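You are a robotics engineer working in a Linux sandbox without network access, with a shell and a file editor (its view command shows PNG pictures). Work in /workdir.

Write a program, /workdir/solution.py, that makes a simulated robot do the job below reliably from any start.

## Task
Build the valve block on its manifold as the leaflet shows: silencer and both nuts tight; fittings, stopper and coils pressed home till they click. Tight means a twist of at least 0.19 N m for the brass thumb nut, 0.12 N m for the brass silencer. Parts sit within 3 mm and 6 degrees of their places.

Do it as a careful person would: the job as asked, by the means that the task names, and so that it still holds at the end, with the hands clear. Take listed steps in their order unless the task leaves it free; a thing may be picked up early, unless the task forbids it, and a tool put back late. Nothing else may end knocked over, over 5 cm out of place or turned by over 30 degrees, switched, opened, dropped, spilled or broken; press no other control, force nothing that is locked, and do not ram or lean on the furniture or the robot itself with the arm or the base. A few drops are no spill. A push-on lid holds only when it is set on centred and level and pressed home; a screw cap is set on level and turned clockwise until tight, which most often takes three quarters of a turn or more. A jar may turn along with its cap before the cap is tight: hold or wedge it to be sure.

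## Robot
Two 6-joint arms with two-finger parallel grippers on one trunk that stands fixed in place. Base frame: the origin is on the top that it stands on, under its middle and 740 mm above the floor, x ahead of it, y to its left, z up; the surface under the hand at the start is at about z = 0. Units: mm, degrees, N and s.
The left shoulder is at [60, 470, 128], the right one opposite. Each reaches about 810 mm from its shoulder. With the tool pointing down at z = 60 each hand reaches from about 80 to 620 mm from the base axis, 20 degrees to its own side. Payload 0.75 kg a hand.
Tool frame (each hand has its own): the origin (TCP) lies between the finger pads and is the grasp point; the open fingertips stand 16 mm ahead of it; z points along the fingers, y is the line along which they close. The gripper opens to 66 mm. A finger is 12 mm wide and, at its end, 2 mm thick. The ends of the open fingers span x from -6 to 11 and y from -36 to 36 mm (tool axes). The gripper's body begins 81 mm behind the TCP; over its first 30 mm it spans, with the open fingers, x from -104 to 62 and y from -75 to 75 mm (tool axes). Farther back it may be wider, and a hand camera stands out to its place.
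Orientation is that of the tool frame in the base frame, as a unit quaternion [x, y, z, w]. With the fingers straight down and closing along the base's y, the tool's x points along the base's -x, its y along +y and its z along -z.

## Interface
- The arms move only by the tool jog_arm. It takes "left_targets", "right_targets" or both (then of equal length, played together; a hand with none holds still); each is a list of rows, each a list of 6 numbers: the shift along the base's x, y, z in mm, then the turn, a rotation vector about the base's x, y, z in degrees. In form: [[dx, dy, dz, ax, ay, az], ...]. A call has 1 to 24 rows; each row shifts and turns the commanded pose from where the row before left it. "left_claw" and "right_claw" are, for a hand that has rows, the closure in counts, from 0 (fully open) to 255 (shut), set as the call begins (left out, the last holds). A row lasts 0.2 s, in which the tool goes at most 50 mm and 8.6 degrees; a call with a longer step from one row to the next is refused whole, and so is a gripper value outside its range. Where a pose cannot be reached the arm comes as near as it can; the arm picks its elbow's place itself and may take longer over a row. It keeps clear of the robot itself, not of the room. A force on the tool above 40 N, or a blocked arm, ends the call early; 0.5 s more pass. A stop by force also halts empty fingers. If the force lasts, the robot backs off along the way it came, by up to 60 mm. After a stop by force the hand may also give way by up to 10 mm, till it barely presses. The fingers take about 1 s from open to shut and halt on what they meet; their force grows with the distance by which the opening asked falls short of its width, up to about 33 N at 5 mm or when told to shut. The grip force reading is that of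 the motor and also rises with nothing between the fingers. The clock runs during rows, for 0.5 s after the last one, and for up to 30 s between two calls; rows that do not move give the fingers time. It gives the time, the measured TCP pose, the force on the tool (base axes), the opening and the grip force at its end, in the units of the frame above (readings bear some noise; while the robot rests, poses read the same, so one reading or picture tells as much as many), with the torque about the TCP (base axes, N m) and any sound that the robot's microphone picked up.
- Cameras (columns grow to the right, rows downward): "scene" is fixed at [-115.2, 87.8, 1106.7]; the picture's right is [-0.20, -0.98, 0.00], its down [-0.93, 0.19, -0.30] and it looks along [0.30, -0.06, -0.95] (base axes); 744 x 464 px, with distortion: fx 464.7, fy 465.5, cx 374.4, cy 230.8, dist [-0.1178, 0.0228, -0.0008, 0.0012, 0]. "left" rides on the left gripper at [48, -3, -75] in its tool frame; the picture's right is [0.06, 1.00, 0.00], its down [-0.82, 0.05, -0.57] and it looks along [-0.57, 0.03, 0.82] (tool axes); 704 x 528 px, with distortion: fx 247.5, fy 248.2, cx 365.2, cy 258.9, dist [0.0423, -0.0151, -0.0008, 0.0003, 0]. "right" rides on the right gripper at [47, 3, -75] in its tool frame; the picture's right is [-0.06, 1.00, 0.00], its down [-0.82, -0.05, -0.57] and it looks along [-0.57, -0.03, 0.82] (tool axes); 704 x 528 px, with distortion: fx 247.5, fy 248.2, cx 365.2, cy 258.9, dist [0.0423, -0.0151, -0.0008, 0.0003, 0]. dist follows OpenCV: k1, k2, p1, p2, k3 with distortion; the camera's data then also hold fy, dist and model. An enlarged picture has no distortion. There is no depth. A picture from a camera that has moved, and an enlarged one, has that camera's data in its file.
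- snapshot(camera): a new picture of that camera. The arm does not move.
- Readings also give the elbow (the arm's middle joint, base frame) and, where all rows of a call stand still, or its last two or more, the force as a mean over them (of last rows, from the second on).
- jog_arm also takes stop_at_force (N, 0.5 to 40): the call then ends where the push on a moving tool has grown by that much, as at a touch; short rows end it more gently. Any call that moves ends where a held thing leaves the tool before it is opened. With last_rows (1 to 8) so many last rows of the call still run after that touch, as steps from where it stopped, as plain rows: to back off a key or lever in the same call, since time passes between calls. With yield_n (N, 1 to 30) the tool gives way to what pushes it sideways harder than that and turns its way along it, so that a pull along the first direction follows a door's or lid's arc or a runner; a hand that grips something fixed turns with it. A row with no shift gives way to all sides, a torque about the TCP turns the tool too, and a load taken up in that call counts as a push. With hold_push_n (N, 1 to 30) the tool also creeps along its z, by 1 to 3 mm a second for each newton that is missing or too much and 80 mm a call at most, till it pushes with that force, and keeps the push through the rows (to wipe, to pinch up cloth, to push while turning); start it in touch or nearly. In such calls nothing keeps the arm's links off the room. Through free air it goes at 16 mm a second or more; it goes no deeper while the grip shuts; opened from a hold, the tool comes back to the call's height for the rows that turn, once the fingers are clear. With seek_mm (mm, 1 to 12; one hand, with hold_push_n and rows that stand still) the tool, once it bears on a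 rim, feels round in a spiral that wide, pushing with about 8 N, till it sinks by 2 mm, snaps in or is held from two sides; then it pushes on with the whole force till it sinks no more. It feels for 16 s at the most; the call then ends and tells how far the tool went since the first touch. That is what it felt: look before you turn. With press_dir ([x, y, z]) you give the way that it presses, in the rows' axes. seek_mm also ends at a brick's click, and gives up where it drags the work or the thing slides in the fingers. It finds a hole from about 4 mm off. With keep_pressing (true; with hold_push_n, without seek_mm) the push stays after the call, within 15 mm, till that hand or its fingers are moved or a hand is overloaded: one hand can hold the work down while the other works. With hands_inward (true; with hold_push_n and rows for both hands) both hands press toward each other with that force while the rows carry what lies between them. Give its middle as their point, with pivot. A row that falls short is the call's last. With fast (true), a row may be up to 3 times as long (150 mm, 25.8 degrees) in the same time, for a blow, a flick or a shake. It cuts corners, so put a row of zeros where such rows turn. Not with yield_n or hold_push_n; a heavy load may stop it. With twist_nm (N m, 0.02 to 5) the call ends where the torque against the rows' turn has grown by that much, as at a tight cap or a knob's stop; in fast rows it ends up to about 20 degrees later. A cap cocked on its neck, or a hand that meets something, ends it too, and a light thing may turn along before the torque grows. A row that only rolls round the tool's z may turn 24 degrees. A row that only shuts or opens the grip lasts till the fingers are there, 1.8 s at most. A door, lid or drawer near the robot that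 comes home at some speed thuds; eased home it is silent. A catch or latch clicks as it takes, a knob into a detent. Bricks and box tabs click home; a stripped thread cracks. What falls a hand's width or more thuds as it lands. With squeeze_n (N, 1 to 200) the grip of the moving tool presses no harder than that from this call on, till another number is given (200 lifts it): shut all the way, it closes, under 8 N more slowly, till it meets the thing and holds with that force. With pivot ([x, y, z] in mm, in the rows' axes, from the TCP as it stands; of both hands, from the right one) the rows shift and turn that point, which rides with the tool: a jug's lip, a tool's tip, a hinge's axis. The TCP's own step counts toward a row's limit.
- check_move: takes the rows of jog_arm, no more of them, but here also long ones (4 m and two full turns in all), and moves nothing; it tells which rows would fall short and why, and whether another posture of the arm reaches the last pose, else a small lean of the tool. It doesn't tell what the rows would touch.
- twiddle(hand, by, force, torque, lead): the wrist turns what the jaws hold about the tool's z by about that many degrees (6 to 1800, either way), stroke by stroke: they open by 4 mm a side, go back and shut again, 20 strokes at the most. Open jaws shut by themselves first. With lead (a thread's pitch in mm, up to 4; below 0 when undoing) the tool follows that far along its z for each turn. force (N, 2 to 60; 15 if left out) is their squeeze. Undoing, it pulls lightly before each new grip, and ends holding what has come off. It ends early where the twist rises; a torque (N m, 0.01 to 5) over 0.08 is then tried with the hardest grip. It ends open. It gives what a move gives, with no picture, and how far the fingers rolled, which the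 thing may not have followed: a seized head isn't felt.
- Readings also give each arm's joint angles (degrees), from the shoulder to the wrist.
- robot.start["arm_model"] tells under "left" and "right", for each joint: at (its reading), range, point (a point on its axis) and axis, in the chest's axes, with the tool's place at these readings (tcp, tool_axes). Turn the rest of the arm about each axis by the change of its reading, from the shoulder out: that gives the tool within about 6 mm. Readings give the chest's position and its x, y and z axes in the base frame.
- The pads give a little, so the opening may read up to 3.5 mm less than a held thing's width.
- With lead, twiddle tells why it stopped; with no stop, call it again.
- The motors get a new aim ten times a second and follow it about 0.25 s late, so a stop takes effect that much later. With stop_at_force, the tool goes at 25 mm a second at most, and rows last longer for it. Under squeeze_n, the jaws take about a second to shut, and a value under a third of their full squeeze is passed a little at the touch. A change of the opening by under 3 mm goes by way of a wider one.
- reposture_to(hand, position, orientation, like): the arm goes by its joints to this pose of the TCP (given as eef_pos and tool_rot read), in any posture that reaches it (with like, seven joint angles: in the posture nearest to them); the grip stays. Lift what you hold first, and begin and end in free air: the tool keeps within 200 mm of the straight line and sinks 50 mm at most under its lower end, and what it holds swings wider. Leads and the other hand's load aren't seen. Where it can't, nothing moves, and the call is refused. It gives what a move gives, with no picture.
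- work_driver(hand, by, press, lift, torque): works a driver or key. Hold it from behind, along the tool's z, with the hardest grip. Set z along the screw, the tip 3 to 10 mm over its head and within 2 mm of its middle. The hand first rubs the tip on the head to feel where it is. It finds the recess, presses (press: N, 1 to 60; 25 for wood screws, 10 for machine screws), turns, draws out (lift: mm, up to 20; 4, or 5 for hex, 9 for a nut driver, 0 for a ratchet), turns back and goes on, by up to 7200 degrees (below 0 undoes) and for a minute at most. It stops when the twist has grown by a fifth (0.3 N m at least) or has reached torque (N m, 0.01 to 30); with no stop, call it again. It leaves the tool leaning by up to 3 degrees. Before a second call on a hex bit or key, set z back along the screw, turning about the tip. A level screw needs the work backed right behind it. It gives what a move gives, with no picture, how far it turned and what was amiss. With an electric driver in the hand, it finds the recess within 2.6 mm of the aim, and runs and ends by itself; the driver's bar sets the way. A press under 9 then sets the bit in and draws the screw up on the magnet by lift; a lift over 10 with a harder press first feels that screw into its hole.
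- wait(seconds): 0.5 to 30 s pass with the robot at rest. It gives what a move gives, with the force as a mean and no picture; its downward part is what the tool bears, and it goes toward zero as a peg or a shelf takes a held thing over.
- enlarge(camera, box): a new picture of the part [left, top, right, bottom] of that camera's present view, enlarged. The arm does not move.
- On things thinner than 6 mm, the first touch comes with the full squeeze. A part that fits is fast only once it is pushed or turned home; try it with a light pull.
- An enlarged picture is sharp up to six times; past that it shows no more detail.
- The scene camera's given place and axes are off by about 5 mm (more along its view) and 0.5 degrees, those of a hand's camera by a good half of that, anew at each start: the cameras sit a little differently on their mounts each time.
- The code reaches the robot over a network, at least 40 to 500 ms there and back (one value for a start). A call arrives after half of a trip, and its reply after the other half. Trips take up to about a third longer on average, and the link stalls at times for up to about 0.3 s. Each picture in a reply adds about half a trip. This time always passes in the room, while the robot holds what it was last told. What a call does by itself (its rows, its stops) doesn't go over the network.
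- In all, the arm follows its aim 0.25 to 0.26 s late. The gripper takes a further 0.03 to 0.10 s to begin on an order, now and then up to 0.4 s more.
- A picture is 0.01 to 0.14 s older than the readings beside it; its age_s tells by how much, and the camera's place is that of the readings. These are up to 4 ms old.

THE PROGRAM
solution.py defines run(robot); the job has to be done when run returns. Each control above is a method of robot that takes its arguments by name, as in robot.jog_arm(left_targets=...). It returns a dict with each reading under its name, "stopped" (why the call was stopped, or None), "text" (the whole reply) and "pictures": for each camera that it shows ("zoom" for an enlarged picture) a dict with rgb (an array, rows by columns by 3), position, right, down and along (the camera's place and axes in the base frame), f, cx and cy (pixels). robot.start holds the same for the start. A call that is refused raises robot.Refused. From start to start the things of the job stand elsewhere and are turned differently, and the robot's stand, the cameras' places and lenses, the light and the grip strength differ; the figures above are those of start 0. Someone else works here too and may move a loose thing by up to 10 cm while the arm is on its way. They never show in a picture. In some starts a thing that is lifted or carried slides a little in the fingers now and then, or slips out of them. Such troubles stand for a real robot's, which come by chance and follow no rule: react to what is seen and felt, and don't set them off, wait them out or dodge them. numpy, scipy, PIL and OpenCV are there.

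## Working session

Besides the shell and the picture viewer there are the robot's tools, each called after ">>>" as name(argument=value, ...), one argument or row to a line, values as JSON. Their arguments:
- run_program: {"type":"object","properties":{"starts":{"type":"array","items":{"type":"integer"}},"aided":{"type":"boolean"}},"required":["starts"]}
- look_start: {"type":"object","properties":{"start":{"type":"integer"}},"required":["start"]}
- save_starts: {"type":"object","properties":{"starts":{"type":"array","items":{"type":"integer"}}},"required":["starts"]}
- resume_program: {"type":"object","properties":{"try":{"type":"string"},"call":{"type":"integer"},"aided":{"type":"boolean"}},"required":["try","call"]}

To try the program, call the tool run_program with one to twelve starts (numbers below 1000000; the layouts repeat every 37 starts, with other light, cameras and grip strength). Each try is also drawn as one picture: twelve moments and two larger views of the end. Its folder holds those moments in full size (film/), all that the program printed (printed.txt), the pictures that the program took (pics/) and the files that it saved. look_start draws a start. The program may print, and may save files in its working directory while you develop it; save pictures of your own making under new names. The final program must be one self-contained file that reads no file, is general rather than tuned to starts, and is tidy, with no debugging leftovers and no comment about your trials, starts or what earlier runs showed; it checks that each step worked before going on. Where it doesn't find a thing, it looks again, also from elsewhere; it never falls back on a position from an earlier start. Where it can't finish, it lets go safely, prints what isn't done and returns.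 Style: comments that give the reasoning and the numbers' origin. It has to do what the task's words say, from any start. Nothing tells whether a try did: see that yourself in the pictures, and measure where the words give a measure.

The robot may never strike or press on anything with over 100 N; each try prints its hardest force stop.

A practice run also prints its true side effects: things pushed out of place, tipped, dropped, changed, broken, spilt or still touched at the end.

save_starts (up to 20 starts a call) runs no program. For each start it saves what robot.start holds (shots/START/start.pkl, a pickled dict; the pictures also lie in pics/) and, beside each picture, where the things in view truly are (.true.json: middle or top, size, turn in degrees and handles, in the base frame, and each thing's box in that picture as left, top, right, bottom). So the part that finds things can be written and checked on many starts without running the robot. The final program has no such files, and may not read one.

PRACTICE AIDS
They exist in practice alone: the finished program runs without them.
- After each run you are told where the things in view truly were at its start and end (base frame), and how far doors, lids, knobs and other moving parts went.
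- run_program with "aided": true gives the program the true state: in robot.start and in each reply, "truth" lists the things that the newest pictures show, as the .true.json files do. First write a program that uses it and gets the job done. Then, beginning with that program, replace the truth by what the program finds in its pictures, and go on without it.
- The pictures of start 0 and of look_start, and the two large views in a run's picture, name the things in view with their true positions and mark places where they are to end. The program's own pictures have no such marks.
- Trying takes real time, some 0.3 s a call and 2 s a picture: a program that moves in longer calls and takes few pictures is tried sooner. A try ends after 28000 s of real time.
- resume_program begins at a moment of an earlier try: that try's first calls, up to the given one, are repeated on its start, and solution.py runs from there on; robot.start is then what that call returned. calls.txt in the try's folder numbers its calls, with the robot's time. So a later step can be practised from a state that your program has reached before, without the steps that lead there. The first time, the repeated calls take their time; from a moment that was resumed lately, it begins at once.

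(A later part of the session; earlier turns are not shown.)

```bash
cd /workdir && cat src/c_shapes.py src/d_vision.py
```

```text
# ----------------------------------------------------------------------------------------------
# Shapes, as unions of convex solids. Sizes were measured in enlarged pictures.
# ----------------------------------------------------------------------------------------------

def ring(radius, z, count, x=0.0, y=0.0):
    a = (np.arange(count) + 0.5) * 2 * np.pi / count
    return np.c_[x + radius * np.cos(a), y + radius * np.sin(a), np.full(count, float(z))]


def ring_edge(radius, z, spacing, x=0.0, y=0.0):
    """Points of a level circle, and its direction at each."""
    points = ring(radius, z, max(10, int(2 * np.pi * radius / spacing)), x, y)
    return points, np.cross(EZ, unit(points - (x, y, z)))


def straight_edge(a, b, spacing):
    count = max(2, int(norm(b - a) / spacing))
    return a + (b - a) * (np.arange(count)[:, None] + 0.5) / count, np.tile(unit(b - a), (count, 1))


class Solid:
    """A convex solid, kept as its corners and its faces' planes."""

    def __init__(self, corners, colour=None):
        self.corners, self.colour = np.array(corners, float), colour
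        self.planes = np.unique(ConvexHull(self.corners).equations.round(5), axis=0)
        self.middle, self.low, self.high = self.corners.mean(0), self.corners.min(0), self.corners.max(0)
        self.radius = np.linalg.norm(self.corners - self.middle, axis=1).max()

    def distance(self, points):
        """How far points lie outside (exact before a face, too small before an edge)."""
        return (points @ self.planes[:, :3].T + self.planes[:, 3]).max(-1)

    def hides(self, points, eye, grow):
        """Whether the solid, grown by so much, lies between each point and the eye."""
        start = points @ self.planes[:, :3].T + self.planes[:, 3] - grow
        rate = self.planes[:, :3] @ eye + self.planes[:, 3] - grow - start
        cut = -start / np.where(abs(rate) < 1e-9, 1e-9, rate)
        enter = np.where(rate < 0, cut, 0).max(1, initial=0)
        leave = np.where(rate >= 0, cut, 1).min(1, initial=1)
        return enter < leave

    def edges(self, eye, spacing):
        return []


class Box(Solid):
    def __init__(self, x, y, z, colour=None):
        super().__init__(list(itertools.product(x, y, z)), colour)
        self.ends = np.array([x, y, z], float)

    def edges(self, eye, spacing):
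        facing = np.c_[eye < self.ends[:, 0], eye > self.ends[:, 1]]
        found = []
        for along, i, j in itertools.product(range(3), (0, 1), (0, 1)):
            first, second = (along + 1) % 3, (along + 2) % 3
            if facing[first, i] or facing[second, j]:
                ends = np.zeros((2, 3))
                ends[:, along], ends[:, first], ends[:, second] = self.ends[along], self.ends[first, i], self.ends[second, j]
                found.append(straight_edge(*ends, spacing))
        return found

    def surface(self, spacing):
        grid = np.stack(np.meshgrid(*[np.linspace(a, b, int((b - a) / spacing) + 2) for a, b in self.ends]), -1)
        grid = grid.reshape(-1, 3)
        return grid[self.distance(grid) > -1e-6]


class Round(Solid):
    """An upright cylinder or cone."""

    def __init__(self, radius, z, colour=None, top_radius=None, x=0.0, y=0.0):
        self.radii, self.z, self.at = (radius, top_radius or radius), z, (x, y)
        super().__init__(np.vstack([ring(r, h, 20, x, y) for r, h in zip(self.radii, z)]), colour)

    def edges(self, eye, spacing):
        found = [ring_edge(r, h, spacing, *self.at) for r, h in zip(self.radii, self.z)]
        # The sides' outline lies where a plane through the eye touches the cone.
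        away = eye[:2] - self.at
        widening = (self.radii[1] - self.radii[0]) / (self.z[1] - self.z[0])
        share = (self.radii[0] + widening * (eye[2] - self.z[0])) / max(norm(away), 1e-6)
        for sign in (-1, 1) if abs(share) < 0.9 else ():
            a = heading(away) * RAD + sign * np.arccos(share)
            ends = [vec(self.at[0] + r * np.cos(a), self.at[1] + r * np.sin(a), h) for r, h in zip(self.radii, self.z)]
            found.append(straight_edge(*ends, spacing))
        return found

    def surface(self, spacing):
        count = int((self.z[1] - self.z[0]) / spacing) + 2
        rings = [ring_edge(r, h, spacing, *self.at)[0]
                 for r, h in zip(np.linspace(*self.radii, count), np.linspace(*self.z, count))]
        return np.vstack(rings + [[[*self.at, h] for h in self.z]])


class Shape:
    """Solids and the circles (x, y, z, radius) that show on them. Upright, it stands on z = 0."""

    def __init__(self, solids, circles=(), spacing=4.0):
        self.solids, self.circles = solids, circles
        self.corners = np.vstack([s.corners for s in solids])
        self.middle = (self.corners.min(0) + self.corners.max(0)) / 2
        self.radius = np.linalg.norm(self.corners - self.middle, axis=1).max()
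        self.height = self.corners[:, 2].max()
        self.skin = np.vstack([s.surface(spacing) for s in solids])

    def edges(self, eye, spacing):
        """Points and directions of the edges that an eye sees, all in the shape's own frame."""
        found = [edge for solid in self.solids for edge in solid.edges(eye, spacing)]
        found += [ring_edge(r, z, spacing * 0.7, x, y) for x, y, z, r in self.circles]
        points, directions = (np.vstack(part) for part in zip(*found))
        seen = ~np.any([solid.hides(points, eye, -0.2) for solid in self.solids], 0)
        return points[seen], directions[seen]


# The manifold's frame has its origin on the top face, in the middle of the rows of ports.
DECK = 26.0  # height of that face over the table
STATIONS = (63.0, 21.0, -21.0, -63.0)  # y of the four valves, from the left
FRONT = -48.0  # x of the holes for silencer, fittings and stopper
EXHAUST = 102.0  # y of the silencer's hole
POSTS = ((-12.0, 100.0), (-12.0, -100.0))
STEM = 16.0  # x of a valve's stem
MANIFOLD_FACE = Shape([Box((-66, 36), (-118, 118), (-DECK, 0))],
                      [(x, y, 0, 3.25) for x in (-9, 0, 9) for y in STATIONS]
                      + [(FRONT, y, 0, 4.05) for y in STATIONS] + [(FRONT, EXHAUST, 0, 5.1)], 6.0)
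MANIFOLD_PINS = Shape([Round(2.5, (0, 15), x=x, y=y) for x in (-20, 20) for y in STATIONS]
                      + [Round(r, z, x=x, y=y) for x, y in POSTS for r, z in ((7, (0, 36)), (2.9, (36, 59.5)))], spacing=3.0)
MANIFOLD_TABS = [Box((-27, -3), y, (-DECK, 8 - DECK)) for y in ((118, 138), (-138, -118))]
MANIFOLD = Shape(MANIFOLD_FACE.solids + MANIFOLD_PINS.solids + MANIFOLD_TABS, MANIFOLD_FACE.circles, 3.0)
MANIFOLD_MARKS = Shape(MANIFOLD_FACE.solids + MANIFOLD_PINS.solids, MANIFOLD_FACE.circles)
MAST = Shape([Round(58, (0, 95)), Round(32, (95, 520))], spacing=10.0)
ARM_BASE = Shape([Round(112, (0, 24)), Round(92, (24, 150))], spacing=10.0)


class Kind:
    """A kind of part.

    grips lists how fingers can take it: the heading of the closing axis, the width across that,
    the spots that the pads may lie on, and the lowest height for the fingertips.
    turns are the turns about its upright axis that leave it the same.
    """

    def __init__(self, name, shape, grips, turns):
        self.name, self.shape, self.grips, self.turns = name, shape, grips, turns
        self.round = len(turns) > 2


def valve(name, colour):
    solids = [Box((-28, 28), (-11, 11), (0, 10), "steel"), Box((-28, 28), (-11, 11), (10, 28), colour)]
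    stem = [Round(4.5, (28, 45), "steel", x=STEM), Round(4.5, (45, 46), "steel", 3.5, STEM)] * (colour != "white")
    grips = [(0, 22, [(x, 0, 21) for x in (0, -12, 12)], 12), (90, 56, [(0, 0, 21)], 12)]
    return Kind(name, Shape(solids + stem), grips, (0,) if stem else (0, 180))


def turned_part(name, solids, circles, width, height, lowest):
    return Kind(name, Shape(solids, circles, 3.0), [(0, width, [(0, 0, height)], lowest)], range(0, 360, 15))


SILENCER = turned_part("silencer", [Round(4.9, (0, 8), "brass"), Round(11.8, (8, 22), "brass"),
                                    Round(10, (22, 42), "bronze", 8), Round(8, (42, 44), "bronze", 6)], (), 23.6, 18, 11)
FITTING = turned_part("fitting", [Round(3.9, (0, 10), "steel"), Round(7.5, (10, 16), "steel"), Round(7.5, (16, 32), "blue")],
                      [(0, 0, 32, 2.9)], 15, 25, 17.5)
STOPPER = turned_part("stopper", [Round(3.9, (0, 10), "red"), Round(8, (10, 26.5), "red"), Round(8, (26.5, 28), "red", 6.5)],
                      (), 16, 20, 12.5)
NUT = turned_part("thumb nut", [Round(7, (0, 6), "brass"), Round(13, (6, 18), "brass")], [(0, 0, 18, 3.3)], 26, 13, 7)
COIL = turned_part("coil", [Round(11, (0, 24), "black"), Round(4, (24, 25), "red")], (), 22, 16, 8)
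SEAL = Kind("seal", Shape([Box((-28, 28), (-11, 11), (0, 8), "orange")], [(x, 0, 8, 3.1) for x in (-20, -9, 0, 9, 20)]),
            [(0, 22, [(x, 0, 5.5) for x in (0, -10, 10, -18, 18)], 1.5), (90, 56, [(0, 0, 5.5)], 1.5)], (0, 180))
STRAP = Kind("strap", Shape([Box((-9, 9), (-114, 114), (0, 10), "black")], [(0, y, 10, 3.4) for y in (-100, 100)]),
             [(90, 18, [(0, y, 7) for y in (0, -20, 20, -42, 42)], 2)], (0, 180))
VALVES = [valve(colour + " valve", colour) for colour in ("blue", "green", "yellow")] + [valve("blanking block", "white")]


def finger(side):
    """A finger's hull at zero opening: x from, x to, inner and outer y, for four heights z."""
    levels = ((TIP, -5, 7, 0, 2), (0, -11, 13, 1.3, 8.5), (-45, -31, 30, 5, 27), (-73, -33, 27, 6, 28))
    return Solid([(x, side * y, z) for z, x0, x1, y0, y1 in levels for x in (x0, x1) for y in (y0, y1)])


FINGERS = {side: finger(side) for side in (-1, 1)}
# The rest of the hand, with 5 mm to spare all round.
HAND_BODY = (Box((-45, 36), (-82, 82), (-107, -67)),  # the rail of the fingers
             Box((25, 68), (-17, 17), (-99, -66)),  # the hand's camera
             Box((-122, -35), (-37, 37), (-145, -86)),  # the bracket opposite
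             Box((-47, 45), (-45, 45), (-235, -100)))  # the wrist


def fingers_at(T, opening):
    return [(FINGERS[side], T @ pose((0, side * opening / 2, 0))) for side in FINGERS]


# ----------------------------------------------------------------------------------------------
# Pictures, and fitting a known shape to the edges in one
# ----------------------------------------------------------------------------------------------

class View:
    """A picture with its lens and the best guess T at its camera's true pose."""

    def __init__(self, picture, T=None):
        self.rgb = picture["rgb"]
        self.size = np.array(self.rgb.shape[1::-1])
        self.focal = vec(picture["f"], picture.get("fy", picture["f"]))
        self.centre = vec(picture["cx"], picture["cy"])
        self.dist = np.array(picture.get("dist", np.zeros(5)), float)
        self.T = camera_pose(picture) if T is None else T
        self.smooth = cv2.GaussianBlur(self.rgb.astype(np.float32), (0, 0), 0.7)
        self.blockers = []  # (solid, pose) of what rides in front of the camera

    def project(self, points):
        local = carry(inv(self.T), points)
        depth = np.maximum(local[..., 2], 1.0)
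        x, y = local[..., 0] / depth, local[..., 1] / depth
        k1, k2, p1, p2, k3 = self.dist
        r2 = np.minimum(x * x + y * y, 3.5)  # past the picture's corners the polynomial turns back
        gain = 1 + r2 * (k1 + r2 * (k2 + r2 * k3))
        bent = np.stack([x * gain + 2 * p1 * x * y + p2 * (r2 + 2 * x * x),
                         y * gain + p1 * (r2 + 2 * y * y) + 2 * p2 * x * y], -1)
        return bent * self.focal + self.centre

    def rays(self, pixels):
        flat = (np.asarray(pixels, float).reshape(-1, 1, 2) - self.centre) / self.focal
        flat = cv2.undistortPointsIter(flat, np.eye(3), self.dist, None, None, (3, 20, 1e-7))[:, 0]
        return np.c_[flat, np.ones(len(flat))] @ self.T[:3, :3].T

    def on_level(self, pixels, z):
        rays = self.rays(pixels)
        return self.T[:3, 3] + rays * (z - self.T[2, 3]) / np.minimum(rays[:, 2:], -1e-3)

    def scale_at(self, point):
        """Pixels to the millimetre."""
        return self.focal[0] / max(carry(inv(self.T), point)[2], 1.0)

    def inside(self, pixels, border=0):
        return ((pixels >= border) & (pixels <= self.size - 1 - border)).all(-1)

    def hidden(self, points, blockers, grow):
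        covered = np.zeros(len(points), bool)
        for solid, T in blockers:
            back = inv(T)
            covered |= solid.hides(carry(back, points), carry(back, self.T[:3, 3]), grow)
        return covered

    def cover(self, bodies, grow=0.0):
        """The pixels that these (solid, pose) pairs fill, each grown by so many millimetres."""
        mask = np.zeros(self.size[::-1], np.uint8)
        for solid, T in bodies:
            polygon = self.silhouette(solid, T)
            if polygon is not None:
                cv2.fillPoly(mask, [np.rint(polygon * 16).astype(np.int32)], 1, cv2.LINE_8, 4)
                width = int(2 * grow * self.scale_at(carry(T, solid.middle)))
                if width:
                    cv2.polylines(mask, [np.rint(polygon).astype(np.int32)], True, 1, min(width, 60))
        return mask > 0

    def silhouette(self, solid, T):
        """A solid's outline in pixels, with its sides bent as the lens bends them."""
        local = carry(inv(self.T) @ T, solid.corners)
        ahead, behind = local[local[:, 2] > 5], local[local[:, 2] <= 5]
        if not len(ahead):
            return None
        if len(behind):
            share = (ahead[:, None, 2:] - 5) / (ahead[:, None, 2:] - behind[None, :, 2:])
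            ahead = np.vstack([ahead, (ahead[:, None] + share * (behind[None] - ahead[:, None])).reshape(-1, 3)])
        hull = cv2.convexHull((ahead[:, :2] / ahead[:, 2:]).astype(np.float32))[:, 0]
        if self.dist.any():
            shares = np.linspace(0, 1, int(np.clip(8 * np.ptp(hull), 1, 24)), endpoint=False)[:, None]
            hull = (hull[:, None] + (np.roll(hull, -1, 0) - hull)[:, None] * shares).reshape(-1, 2)
        return np.clip(self.project(carry(self.T, np.c_[hull, np.ones(len(hull))] * 100)), -30000, 30000)

    def sample(self, pixels):
        pixels = pixels.astype(np.float32)
        return cv2.remap(self.smooth, pixels[..., 0], pixels[..., 1], cv2.INTER_LINEAR, borderMode=cv2.BORDER_REPLICATE)

    def contrast(self, pixels, normals, offsets):
        """The change of colour per pixel along each normal, at the given even offsets."""
        step = offsets[1] - offsets[0]
        wide = np.r_[offsets[0] - step, offsets, offsets[-1] + step]
        spots = pixels[:, None] + normals[:, None] * wide[:, None]
        along = normals[:, None, ::-1] * (-1.5, 1.5)  # a mean along the edge quiets the grain
        colours = (self.sample(spots - along) + self.sample(spots) + self.sample(spots + along)) / 3
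        return np.linalg.norm(colours[:, 2:] - colours[:, :-2], axis=-1) / (2 * step)


class Fit:
    """The pose at which a shape's edges lie best on a picture's.

    spread gives how far the guess may be off, along and about the axes of the frame pivot, which
    rides with the shape. A random search picks the right edges; least squares then polish.
    T is the result, support the share of the visible edges found, and sharpness the inverse
    covariance that the picture alone gives, in the pivot's frame.
    """

    def __init__(self, view, shape, guess, spread, blockers=(), pivot=None, grow=0.7):
        self.view, self.shape, self.grow = view, shape, grow
        self.blockers = list(view.blockers) + list(blockers)
        self.pivot = pose(shape.middle) if pivot is None else pivot
        self.guess, self.spread = guess, np.maximum(np.array(spread, float), 1e-4)
        self.spacing = max(5 / view.scale_at(carry(guess, shape.middle)), shape.radius / 45)
        self.T, self.support, self.count, self.sharpness = guess, 0.0, 0, np.zeros((6, 6))
        change = np.zeros(6)
        if len(self.outline(change)[0]) < 15:
            return
        change = self.search(self.search(change, self.spread), self.spread / 4)
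        for window in (3.0, 2.0, 1.5, 1.5):
            change = self.polish(change, window)
        self.change, self.T = change, self.placed(change)

    def placed(self, change):
        return altered(self.guess @ self.pivot, change) @ inv(self.pivot)

    def outline(self, change):
        """Pixels and normals of the visible edges, and how they move along those with the pose."""
        view, T = self.view, self.placed(change)
        points, directions = self.shape.edges(carry(inv(T), view.T[:3, 3]), self.spacing)
        world = carry(T, points)
        keep = view.inside(view.project(world), 4) & ~view.hidden(world, self.blockers, self.grow)
        points, directions, pixels = points[keep], directions[keep], view.project(world[keep])
        normals = unit(view.project(carry(T, points + 0.05 * directions)) - pixels)[:, ::-1] * (1, -1)
        slopes = [((view.project(carry(self.placed(change + 0.01 * e), points)) - pixels) * normals).sum(1) / 0.01
                  for e in np.eye(6)]
        return pixels, normals, np.transpose(slopes)

    def search(self, change, spread):
        pixels, normals, slopes = self.outline(change)
        if len(pixels) < 15:
            return change
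        swings = np.linalg.norm(slopes * spread, axis=1)
        reach = int(np.clip(2.8 * swings.max(), 4, 90))
        strength = np.tanh(self.view.contrast(pixels, normals, np.arange(-reach, reach + 1.0)) / 9)
        rows, random = np.arange(len(pixels)), np.random.default_rng(0)
        best, width = np.zeros((1, 6)), 1.2
        for _ in range(7):  # the fittest poses breed, in ever smaller steps
            blur = 1 + 2 * int(np.median(swings) * width / 6)
            table = cv2.blur(maximum_filter1d(strength, blur, axis=1), (max(3, blur), 1))
            trials = best[random.integers(len(best), size=700)] + random.normal(size=(700, 6)) * spread * width
            trials[:len(best)] = best
            columns = np.clip(np.rint(trials @ slopes.T).astype(int) + reach, 0, 2 * reach)
            score = table[rows, columns].mean(1) - 0.004 * (((change + trials) / self.spread) ** 2).sum(1)
            best, width = trials[np.argsort(-score)[:12]], width * 0.55
        return change + best[0]

    def polish(self, change, window):
        pixels, normals, slopes = self.outline(change)
        self.count = len(pixels)
        if self.count < 15:
            return change
        offsets = np.arange(-window - 1, window + 1.01, 0.5)
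        strength = self.view.contrast(pixels, normals, offsets)
        rows, peak = np.arange(self.count), 2 + strength[:, 2:-2].argmax(1)
        before, top, after = (strength[rows, peak + k] for k in (-2, 0, 2))
        found = (top > 3.0) & (top >= np.maximum(before, after))
        miss = offsets[peak] + np.clip(0.5 * (before - after) / np.minimum(before - 2 * top + after, -1e-3), -0.5, 0.5)
        step, trust = np.zeros(6), found * np.tanh(top / 12)
        for _ in range(4):
            weight = trust / (1 + ((miss - slopes @ step) / (window / 3)) ** 2)
            self.sharpness = slopes.T @ (slopes * weight[:, None])  # as if each point were good to 1 px
            step = np.linalg.solve(self.sharpness + np.diag(self.spread ** -2),
                                   slopes.T @ (weight * miss) - change / self.spread ** 2)
        self.good = found & (abs(miss - slopes @ step) < 1.0)
        self.support, self.pixels = self.good.mean(), pixels
        return change + step


def facing(view, T, point):
    """A frame at a point of the body at T (in the body's axes), its z along the line of sight."""
    sight = unit(point - carry(inv(T), view.T[:3, 3]))
    return pose(point, swing(-EZ, sight) @ DOWN)


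class TopView:
    """A picture redrawn as a map of the level z; seen tells which cells the picture covers."""

    def __init__(self, view, z, xs, ys, cell):
        self.corner, self.cell, self.z = vec(xs[0], ys[0]), cell, z
        x, y = np.meshgrid(np.arange(*xs, cell), np.arange(*ys, cell), indexing="ij")
        points = np.stack([x, y, np.full(x.shape, z)], -1)
        pixels = view.project(points)
        self.grey = view.sample(pixels).mean(-1)
        spots = np.clip(np.rint(pixels), 0, view.size - 1).astype(int)
        self.seen = view.inside(pixels) & ~view.cover(view.blockers, 3.0)[spots[..., 1], spots[..., 0]]

    def matches(self, draw, size, yaws, scales):
        """(likeness, pose) of the best place for each turn of a pattern, the best first.

        draw(paint) lays the pattern down by calls of paint(polygon, brightness).
        """
        def relief(image, weight):
            around = cv2.GaussianBlur(image * weight, (0, 0), 8) / (cv2.GaussianBlur(weight, (0, 0), 8) + 1e-4)
            return cv2.GaussianBlur(np.tanh((image - around) / 25) * weight, (0, 0), 1.2)

        half, found = int(size / 2 / self.cell), []
        image = np.pad(relief(self.grey, self.seen.astype(np.float32)), half)
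        for yaw, scale in itertools.product(yaws, scales):
            canvas = np.zeros((2 * half + 1,) * 2, np.uint8) + 128

            def paint(polygon, brightness):
                spots = (polygon @ rot(EZ * yaw).T)[:, 1::-1] * scale / self.cell + half
                cv2.fillConvexPoly(canvas, np.rint(spots * 16).astype(np.int32), 128 + brightness, cv2.LINE_AA, 4)

            draw(paint)
            pattern = relief(canvas.astype(np.float32), np.ones(canvas.shape, np.float32))
            likeness = cv2.matchTemplate(image, pattern, cv2.TM_CCORR) / (pattern ** 2).sum()
            at = np.unravel_index(likeness.argmax(), likeness.shape)
            found.append((likeness.max(), pose((*(self.corner + vec(*at) * self.cell), self.z), rot(EZ * yaw))))
        return sorted(found, key=lambda match: -match[0])


def find_manifold(view):
    """The best fit of the manifold in a picture whose camera's pose may be degrees off."""
    def draw(paint):
        paint(MANIFOLD_FACE.solids[0].corners[[1, 3, 7, 5]], 25)
        for x, y, _, radius in MANIFOLD_FACE.circles:
            paint(ring(radius, 0, 10, x, y), -70 if x > FRONT else -10)

    matches = TopView(view, DECK, (100, 620), (-330, 330), 2.0).matches(draw, 300, range(-32, 33, 4), (0.95, 1.0, 1.05))
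    fits = [Fit(view, MANIFOLD_FACE, T, (3, 3, 14, 3.5, 3.5, 2.5), [(s, T) for s in MANIFOLD_PINS.solids],
                facing(view, T, vec(-15, 0, 0)), 2.0) for _, T in matches[:4]]
    return max(fits, key=lambda fit: fit.support * min(fit.count, 150))
```

```bash
cd /workdir && cat src/e_cell.py src/f_plan.py
```

```text
# ----------------------------------------------------------------------------------------------
# The work cell: what stands where, and how a hand gets about and looks
# ----------------------------------------------------------------------------------------------

class Thing:
    def __init__(self, name, shape, T):
        self.name, self.shape, self.T = name, shape, T

    def bodies(self):
        return [(solid, self.T) for solid in self.shape.solids]

    def middle(self):
        return carry(self.T, self.shape.middle)


class Part(Thing):
    """A loose part, until it has a seat."""

    def __init__(self, kind, T):
        super().__init__(kind.name, kind.shape, T)
        self.kind, self.seat = kind, None


class Room:
    """The things to keep clear of, as a cloud of points on their skins."""

    def __init__(self, things):
        self.clouds = [carry(thing.T, thing.shape.skin) for thing in things]
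        self.middles = np.array([thing.middle() for thing in things])
        self.radii = np.array([thing.shape.radius for thing in things])

    def clearance(self, T, opening, load=(), cap=30.0, floor=0.0):
        """The least gap, up to cap, round a hand at T and its load of (solid, pose in the tool).

        The table counts against the fingertips as if it lay lower by floor.
        """
        bodies = fingers_at(np.eye(4), opening) + [(box, np.eye(4)) for box in HAND_BODY] + list(load)
        lowest = [carry(T @ place, solid.corners)[:, 2].min() for solid, place in bodies]
        gap = min(cap, min(lowest[:2]) + floor, *lowest[2:])
        for solid, place in bodies:
            if gap <= -3:
                break
            at = T @ place
            near = np.linalg.norm(self.middles - carry(at, solid.middle), axis=1) < self.radii + solid.radius + gap
            if near.any():
                points = carry(inv(at), np.vstack([self.clouds[i] for i in np.flatnonzero(near)]))
                points = points[(abs(points - (solid.low + solid.high) / 2) < (solid.high - solid.low) / 2 + gap).all(1)]
                gap = min(gap, solid.distance(points).min(initial=gap))
        return gap


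class Cell:
    def __init__(self, robot):
        self.robot = robot
        self.arms = [Arm(robot, hand) for hand in ("left", "right")]
        self.things = [Thing("mast", MAST, np.eye(4))]
        self.things += [Thing("arm base", ARM_BASE, pose((*arm.chain.shoulder[:2], 0))) for arm in self.arms]
        self.manifold = None
        self.sightings = []

    def room(self, without=()):
        return Room([thing for thing in self.things if thing not in without])

    # Getting about

    def raised(self, arm, q, lift, pull):
        """q with the wrist so much higher and nearer to the shoulder, and the tool turned alike."""
        T, points, _ = arm.chain.forward(q)
        wrist = points[4] - arm.chain.shoulder
        height = wrist[2] + lift
        longest = arm.chain.upper + arm.chain.fore - 8
        radius = min(max(norm(wrist[:2]) - pull, min(norm(wrist[:2]), 260)), np.sqrt(max(longest ** 2 - height ** 2, 1)))
        found = arm.chain.solve(shifted(T, np.r_[unit(wrist[:2]) * radius, height] - wrist))
        return found if arm.margin(found) > 0 else q

    def route(self, arm, goal):
        """A path to the joint readings goal: the lowest of a few that keeps clear of everything."""
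        room, load = self.room([arm.held]), arm.load()

        def gap(q):
            return room.clearance(arm.true_pose(q), arm.opening, load)

        ends = [(arm.true_pose(q)[:3, 3], gap(q)) for q in (arm.q, goal)]

        def spare(q):  # the gap asked for grows with the distance from a tight start or goal
            here = arm.true_pose(q)[:3, 3]
            return gap(q) - min(25, *[0.8 * end - 1 + 0.15 * norm(here - point) for point, end in ends])

        best = (-np.inf, None)
        for lift, pull in ((0, 0), (40, 0), (80, 0), (0, 60), (50, 80), (130, 40), (100, 160), (160, 260)):
            stops = [arm.q, self.raised(arm, arm.q, lift, pull), self.raised(arm, goal, lift, pull), goal]
            worst = min(spare(q) for a, b in zip(stops, stops[1:]) for q in arm.sweep(a, b, 20))
            if worst > best[0]:
                best = (worst, stops)
            if worst >= 0:
                break
        if best[0] < -10:
            raise Trouble("no free way was found for the %s hand" % arm.hand)
        return [q for a, b in zip(best[1], best[1][1:]) for q in arm.sweep(a, b)]

    def travel(self, arm, goal):
        other = self.arms[arm is self.arms[0]]
        if other.true_pose()[1, 3] * other.side < 330:
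            self.park(other)
        self.go(arm, goal)

    def go(self, arm, goal):
        for _ in range(3):
            if arm.follow(self.route(arm, goal)):
                return
        raise Trouble("the %s arm was stopped on its way: %s" % (arm.hand, arm.reply["stopped"]))

    def park(self, arm):
        self.go(arm, arm.joints_for(pose(arm.chain.shoulder * (1, 1, 0) + (260, 0, 230), DOWN)))

    # Looking

    def look(self, arm, points=None, zoom=6.0):
        """A picture from the hand's camera; given points, the part of it that holds them."""
        box = None
        if points is not None:
            lens = View(self.robot.start["pictures"][arm.hand], arm.true_pose() @ arm.mount)
            pixels = np.clip(lens.project(points), 0, lens.size)
            size = lens.size * np.clip((np.ptp(pixels, axis=0) / lens.size).max(), 1 / zoom, 1)
            corner = np.clip((pixels.min(0) + pixels.max(0) - size) / 2, 0, lens.size - size)
            if size[0] < 0.8 * lens.size[0]:
                box = [int(v) for v in np.r_[corner, corner + size]]
        if box:
            picture = self.robot.enlarge(camera=arm.hand, box=box)["pictures"]["zoom"]
        else:
            picture = self.robot.snapshot(camera=arm.hand)["pictures"][arm.hand]
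        arm.read_camera(picture)
        view = View(picture, arm.true_pose() @ arm.mount)
        view.blockers = fingers_at(arm.true_pose(), arm.opening)
        return view

    def viewpoint(self, arm, target, distance, roll=0.0, lean=0.0, side=0.0):
        """Joint readings that show target just over the fingertips, or None.

        The hand is rolled from its arm's plane, and leans outward and sideways by about as much as
        asked: more outward where the arm is too short.
        """
        room, load = self.room([arm.held]), arm.load()
        outward = rot(EZ * heading(target - arm.chain.shoulder))
        sight = unit(vec(-0.15, 0, 1))
        for more, far in sorted(itertools.product((0, -10, 10, 20, 30, 40, 50), (0, 40, 80, 140)), key=lambda c: abs(c[0]) * 3 + c[1]):
            R = outward @ rot((side, -min(lean + more, 55), 0)) @ rot(EZ * roll) @ DOWN
            T = pose(target - R @ (sight * (distance + far) + arm.mount[:3, 3]), R)
            q = arm.joints_for(T)
            if arm.margin(q) > 5 and room.clearance(T, arm.opening, load) >= 28:
                return q
        return None

    # Calibration

    def find_manifold(self, arm):
        """Look for the manifold from high up, from one place after another."""
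        first = [self.manifold.middle()] if self.manifold else []
        for target in first + [vec(x, y * arm.side, DECK) for x, y in ((300, 0), (300, 130), (220, -100), (400, -100), (180, 100), (420, 120))]:
            goal = self.viewpoint(arm, target, 380, roll=-heading(target - arm.chain.shoulder))
            if goal is not None:
                self.travel(arm, goal)
                fit = find_manifold(self.look(arm))
                if fit.support > 0.7 and fit.count > 200:
                    return fit
        raise Trouble("the manifold was not found")

    def calibrate(self):
        """Find the joints' offsets, the cameras' mounts and the manifold from views of it."""
        for arm in self.arms:
            fit = self.find_manifold(arm)
            if not self.manifold:
                self.manifold = Thing("manifold", MANIFOLD, pose((*fit.T[:2, 3], DECK), rot(EZ * heading(fit.T[:3, 0]))))
                self.things.append(self.manifold)
            self.note_sighting(arm, fit)
            # Distance, roll, lean and side lean vary as widely as the job's own poses will.
            for distance, roll, lean, side in ((270, -10, 0, 0), (240, 100, 0, 0), (240, 50, 10, 22), (230, 0, 40, 0),
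                                               (380, -30, 45, 0), (250, -70, 10, -20), (230, 40, -10, 0)):
                target = carry(self.manifold.T, (-15, 35 * arm.side, 0))
                goal = self.viewpoint(arm, target, distance, roll * arm.side, lean, side * arm.side)
                if goal is None:
                    continue
                self.travel(arm, goal)
                view, M = self.look(arm, carry(self.manifold.T, MANIFOLD_FACE.corners * 1.25)), self.manifold.T
                fit = Fit(view, MANIFOLD_FACE, M, (7, 7, 7, 2, 2, 2), [(s, M) for s in MANIFOLD_PINS.solids],
                          facing(view, M, vec(-15, 0, 0)), 2.0)
                if fit.support > 0.65 and fit.count > 120:
                    self.note_sighting(arm, fit)
            if sum(seen[0] is arm for seen in self.sightings) < 4:
                raise Trouble("the %s camera saw the manifold too seldom to be trusted" % arm.hand)

    def note_sighting(self, arm, fit):
        """Add a view of the manifold, and fit everything to all views so far."""
        spread = np.linalg.inv(fit.sharpness + 1e-6 * np.eye(6)) + np.diag(vec(0.2, 0.2, 0.3, 0.06, 0.06, 0.05) ** 2)
        weight = np.linalg.inv(np.linalg.cholesky(spread))
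        self.sightings.append((arm, arm.q, inv(fit.view.T) @ fit.T @ fit.pivot, fit.pivot, weight))
        # Per arm: six offsets, and the mount's error as the task gives it; then the manifold's place.
        doubt = np.r_[np.tile(vec(2, 2, 2, 2.5, 2.5, 2.5, 3, 3, 3, 0.3, 0.3, 0.3), 2), 50, 50, 0.3, 10]

        def misfit(x):
            M = self.manifold.T @ pose(x[24:27], rot(EZ * x[27]))
            M[2, 3] = DECK + x[26]
            rows = []
            for who, q, seen, pivot, root in self.sightings:
                own = x[12 * self.arms.index(who):]
                camera = who.true_pose(q, own[:6]) @ altered(who.given_mount, own[6:12])
                miss = root @ change_between(camera @ seen, M @ pivot)
                rows.append(miss / (1 + miss @ miss / 40) ** 0.25)  # a bad view counts for less
            return np.r_[np.ravel(rows), x / doubt]

        guess = np.r_[np.ravel([np.r_[a.offset, change_between(a.given_mount, a.mount)] for a in self.arms]), np.zeros(4)]
        x = least_squares(misfit, guess, x_scale=doubt, method="lm", ftol=1e-3).x
        for who, own in zip(self.arms, x[:24].reshape(2, 12)):
            who.offset, who.mount = own[:6], altered(who.given_mount, own[6:])
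        self.manifold.T = self.manifold.T @ pose((x[24], x[25], 0), rot(EZ * x[27]))


# ----------------------------------------------------------------------------------------------
# Choosing a hand and a grasp
# ----------------------------------------------------------------------------------------------

class Grasp:
    """The tool's pose G in a part's frame, leaning by lean about the closing axis."""

    def __init__(self, G, width, lean, cost):
        self.G, self.width, self.lean, self.cost = G, width, lean, cost


def grasps_of(kind, leans=range(-55, 60, 5)):
    found = []
    for closing, width, spots, lowest in kind.grips:
        for spot, lean, flip in itertools.product(spots, leans, (0,) if len(kind.turns) > 1 else (0, 180)):
            R = rot(EZ * closing) @ rot(EY * lean) @ rot(EZ * flip) @ DOWN
            # The tips go up to 7 mm past the spot; their corners, 6 mm aside, stay above lowest.
            room = (spot[2] - lowest - 6 * abs(np.sin(lean * RAD))) / max(np.cos(lean * RAD), 0.3)
            deepest = float(np.clip(room, 1.0, 7.0))
            for past in {deepest, min(deepest, 3.0)}:
                cost = 0.12 * norm(spot[:2]) + 0.6 * (deepest - past) + 3 * (width > 50)
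                found.append(Grasp(pose(spot - R[:, 2] * (TIP - past), R), width, lean, cost))
    return found


def stances(kind, T):
    """The poses that are the same as T, for a part that looks alike when turned."""
    return [T @ pose(R=rot(EZ * turn)) for turn in kind.turns]


class Hold:
    """One way for an arm to have a grasp on a part at the pose T."""

    def __init__(self, arm, grasp, T, cost):
        self.arm, self.grasp, self.T, self.cost = arm, grasp, T, cost
        self.tool, self.opening = T @ grasp.G, grasp.width


def best_hold(arm, grasp, poses, room, rise, slacks):
    """The best of the poses for this grasp, or None.

    The hand must also reach a place so much higher, and have room to open by one of the slacks.
    """
    options = []
    for T in poses:
        tool = T @ grasp.G
        lean = angle_between(tool[:3, 2], -EZ)
        if lean > 58 or abs(tool[2, 1]) > 0.13 or norm(tool[:3, 3] - arm.chain.shoulder) > 790:
            continue
        low, high = arm.joints_for(tool), arm.joints_for(shifted(tool, EZ * rise))
        margin = min(arm.margin(low), arm.margin(high))
        if margin > 3:
            # With the camera on the high side it looks straight down and hardly sees what is below a part.
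            cost = lean * (0.3 if tool[2, 0] > 0 else 0.15) + (lean / 25) ** 2 + 25 / margin + abs(low[5]) / 90
            options.append(Hold(arm, grasp, T, cost))
    best = None
    for hold in sorted(options, key=lambda option: option.cost):
        if best and hold.cost >= best.cost:
            break
        openings = [min(grasp.width + 2 * slack, OPEN) for slack in slacks]
        gaps = [room.clearance(hold.tool, opening, cap=7.0, floor=6.0) for opening in openings]
        tight = [max(0, 7 - gap) ** 2 / 2.5 + 1.5 * k if gap > 1.5 else np.inf for k, gap in enumerate(gaps)]
        hold.cost, hold.opening, hold.gap = hold.cost + min(tight), openings[np.argmin(tight)], gaps[np.argmin(tight)]
        if hold.cost < (best.cost if best else np.inf):
            best = hold
    return best
```

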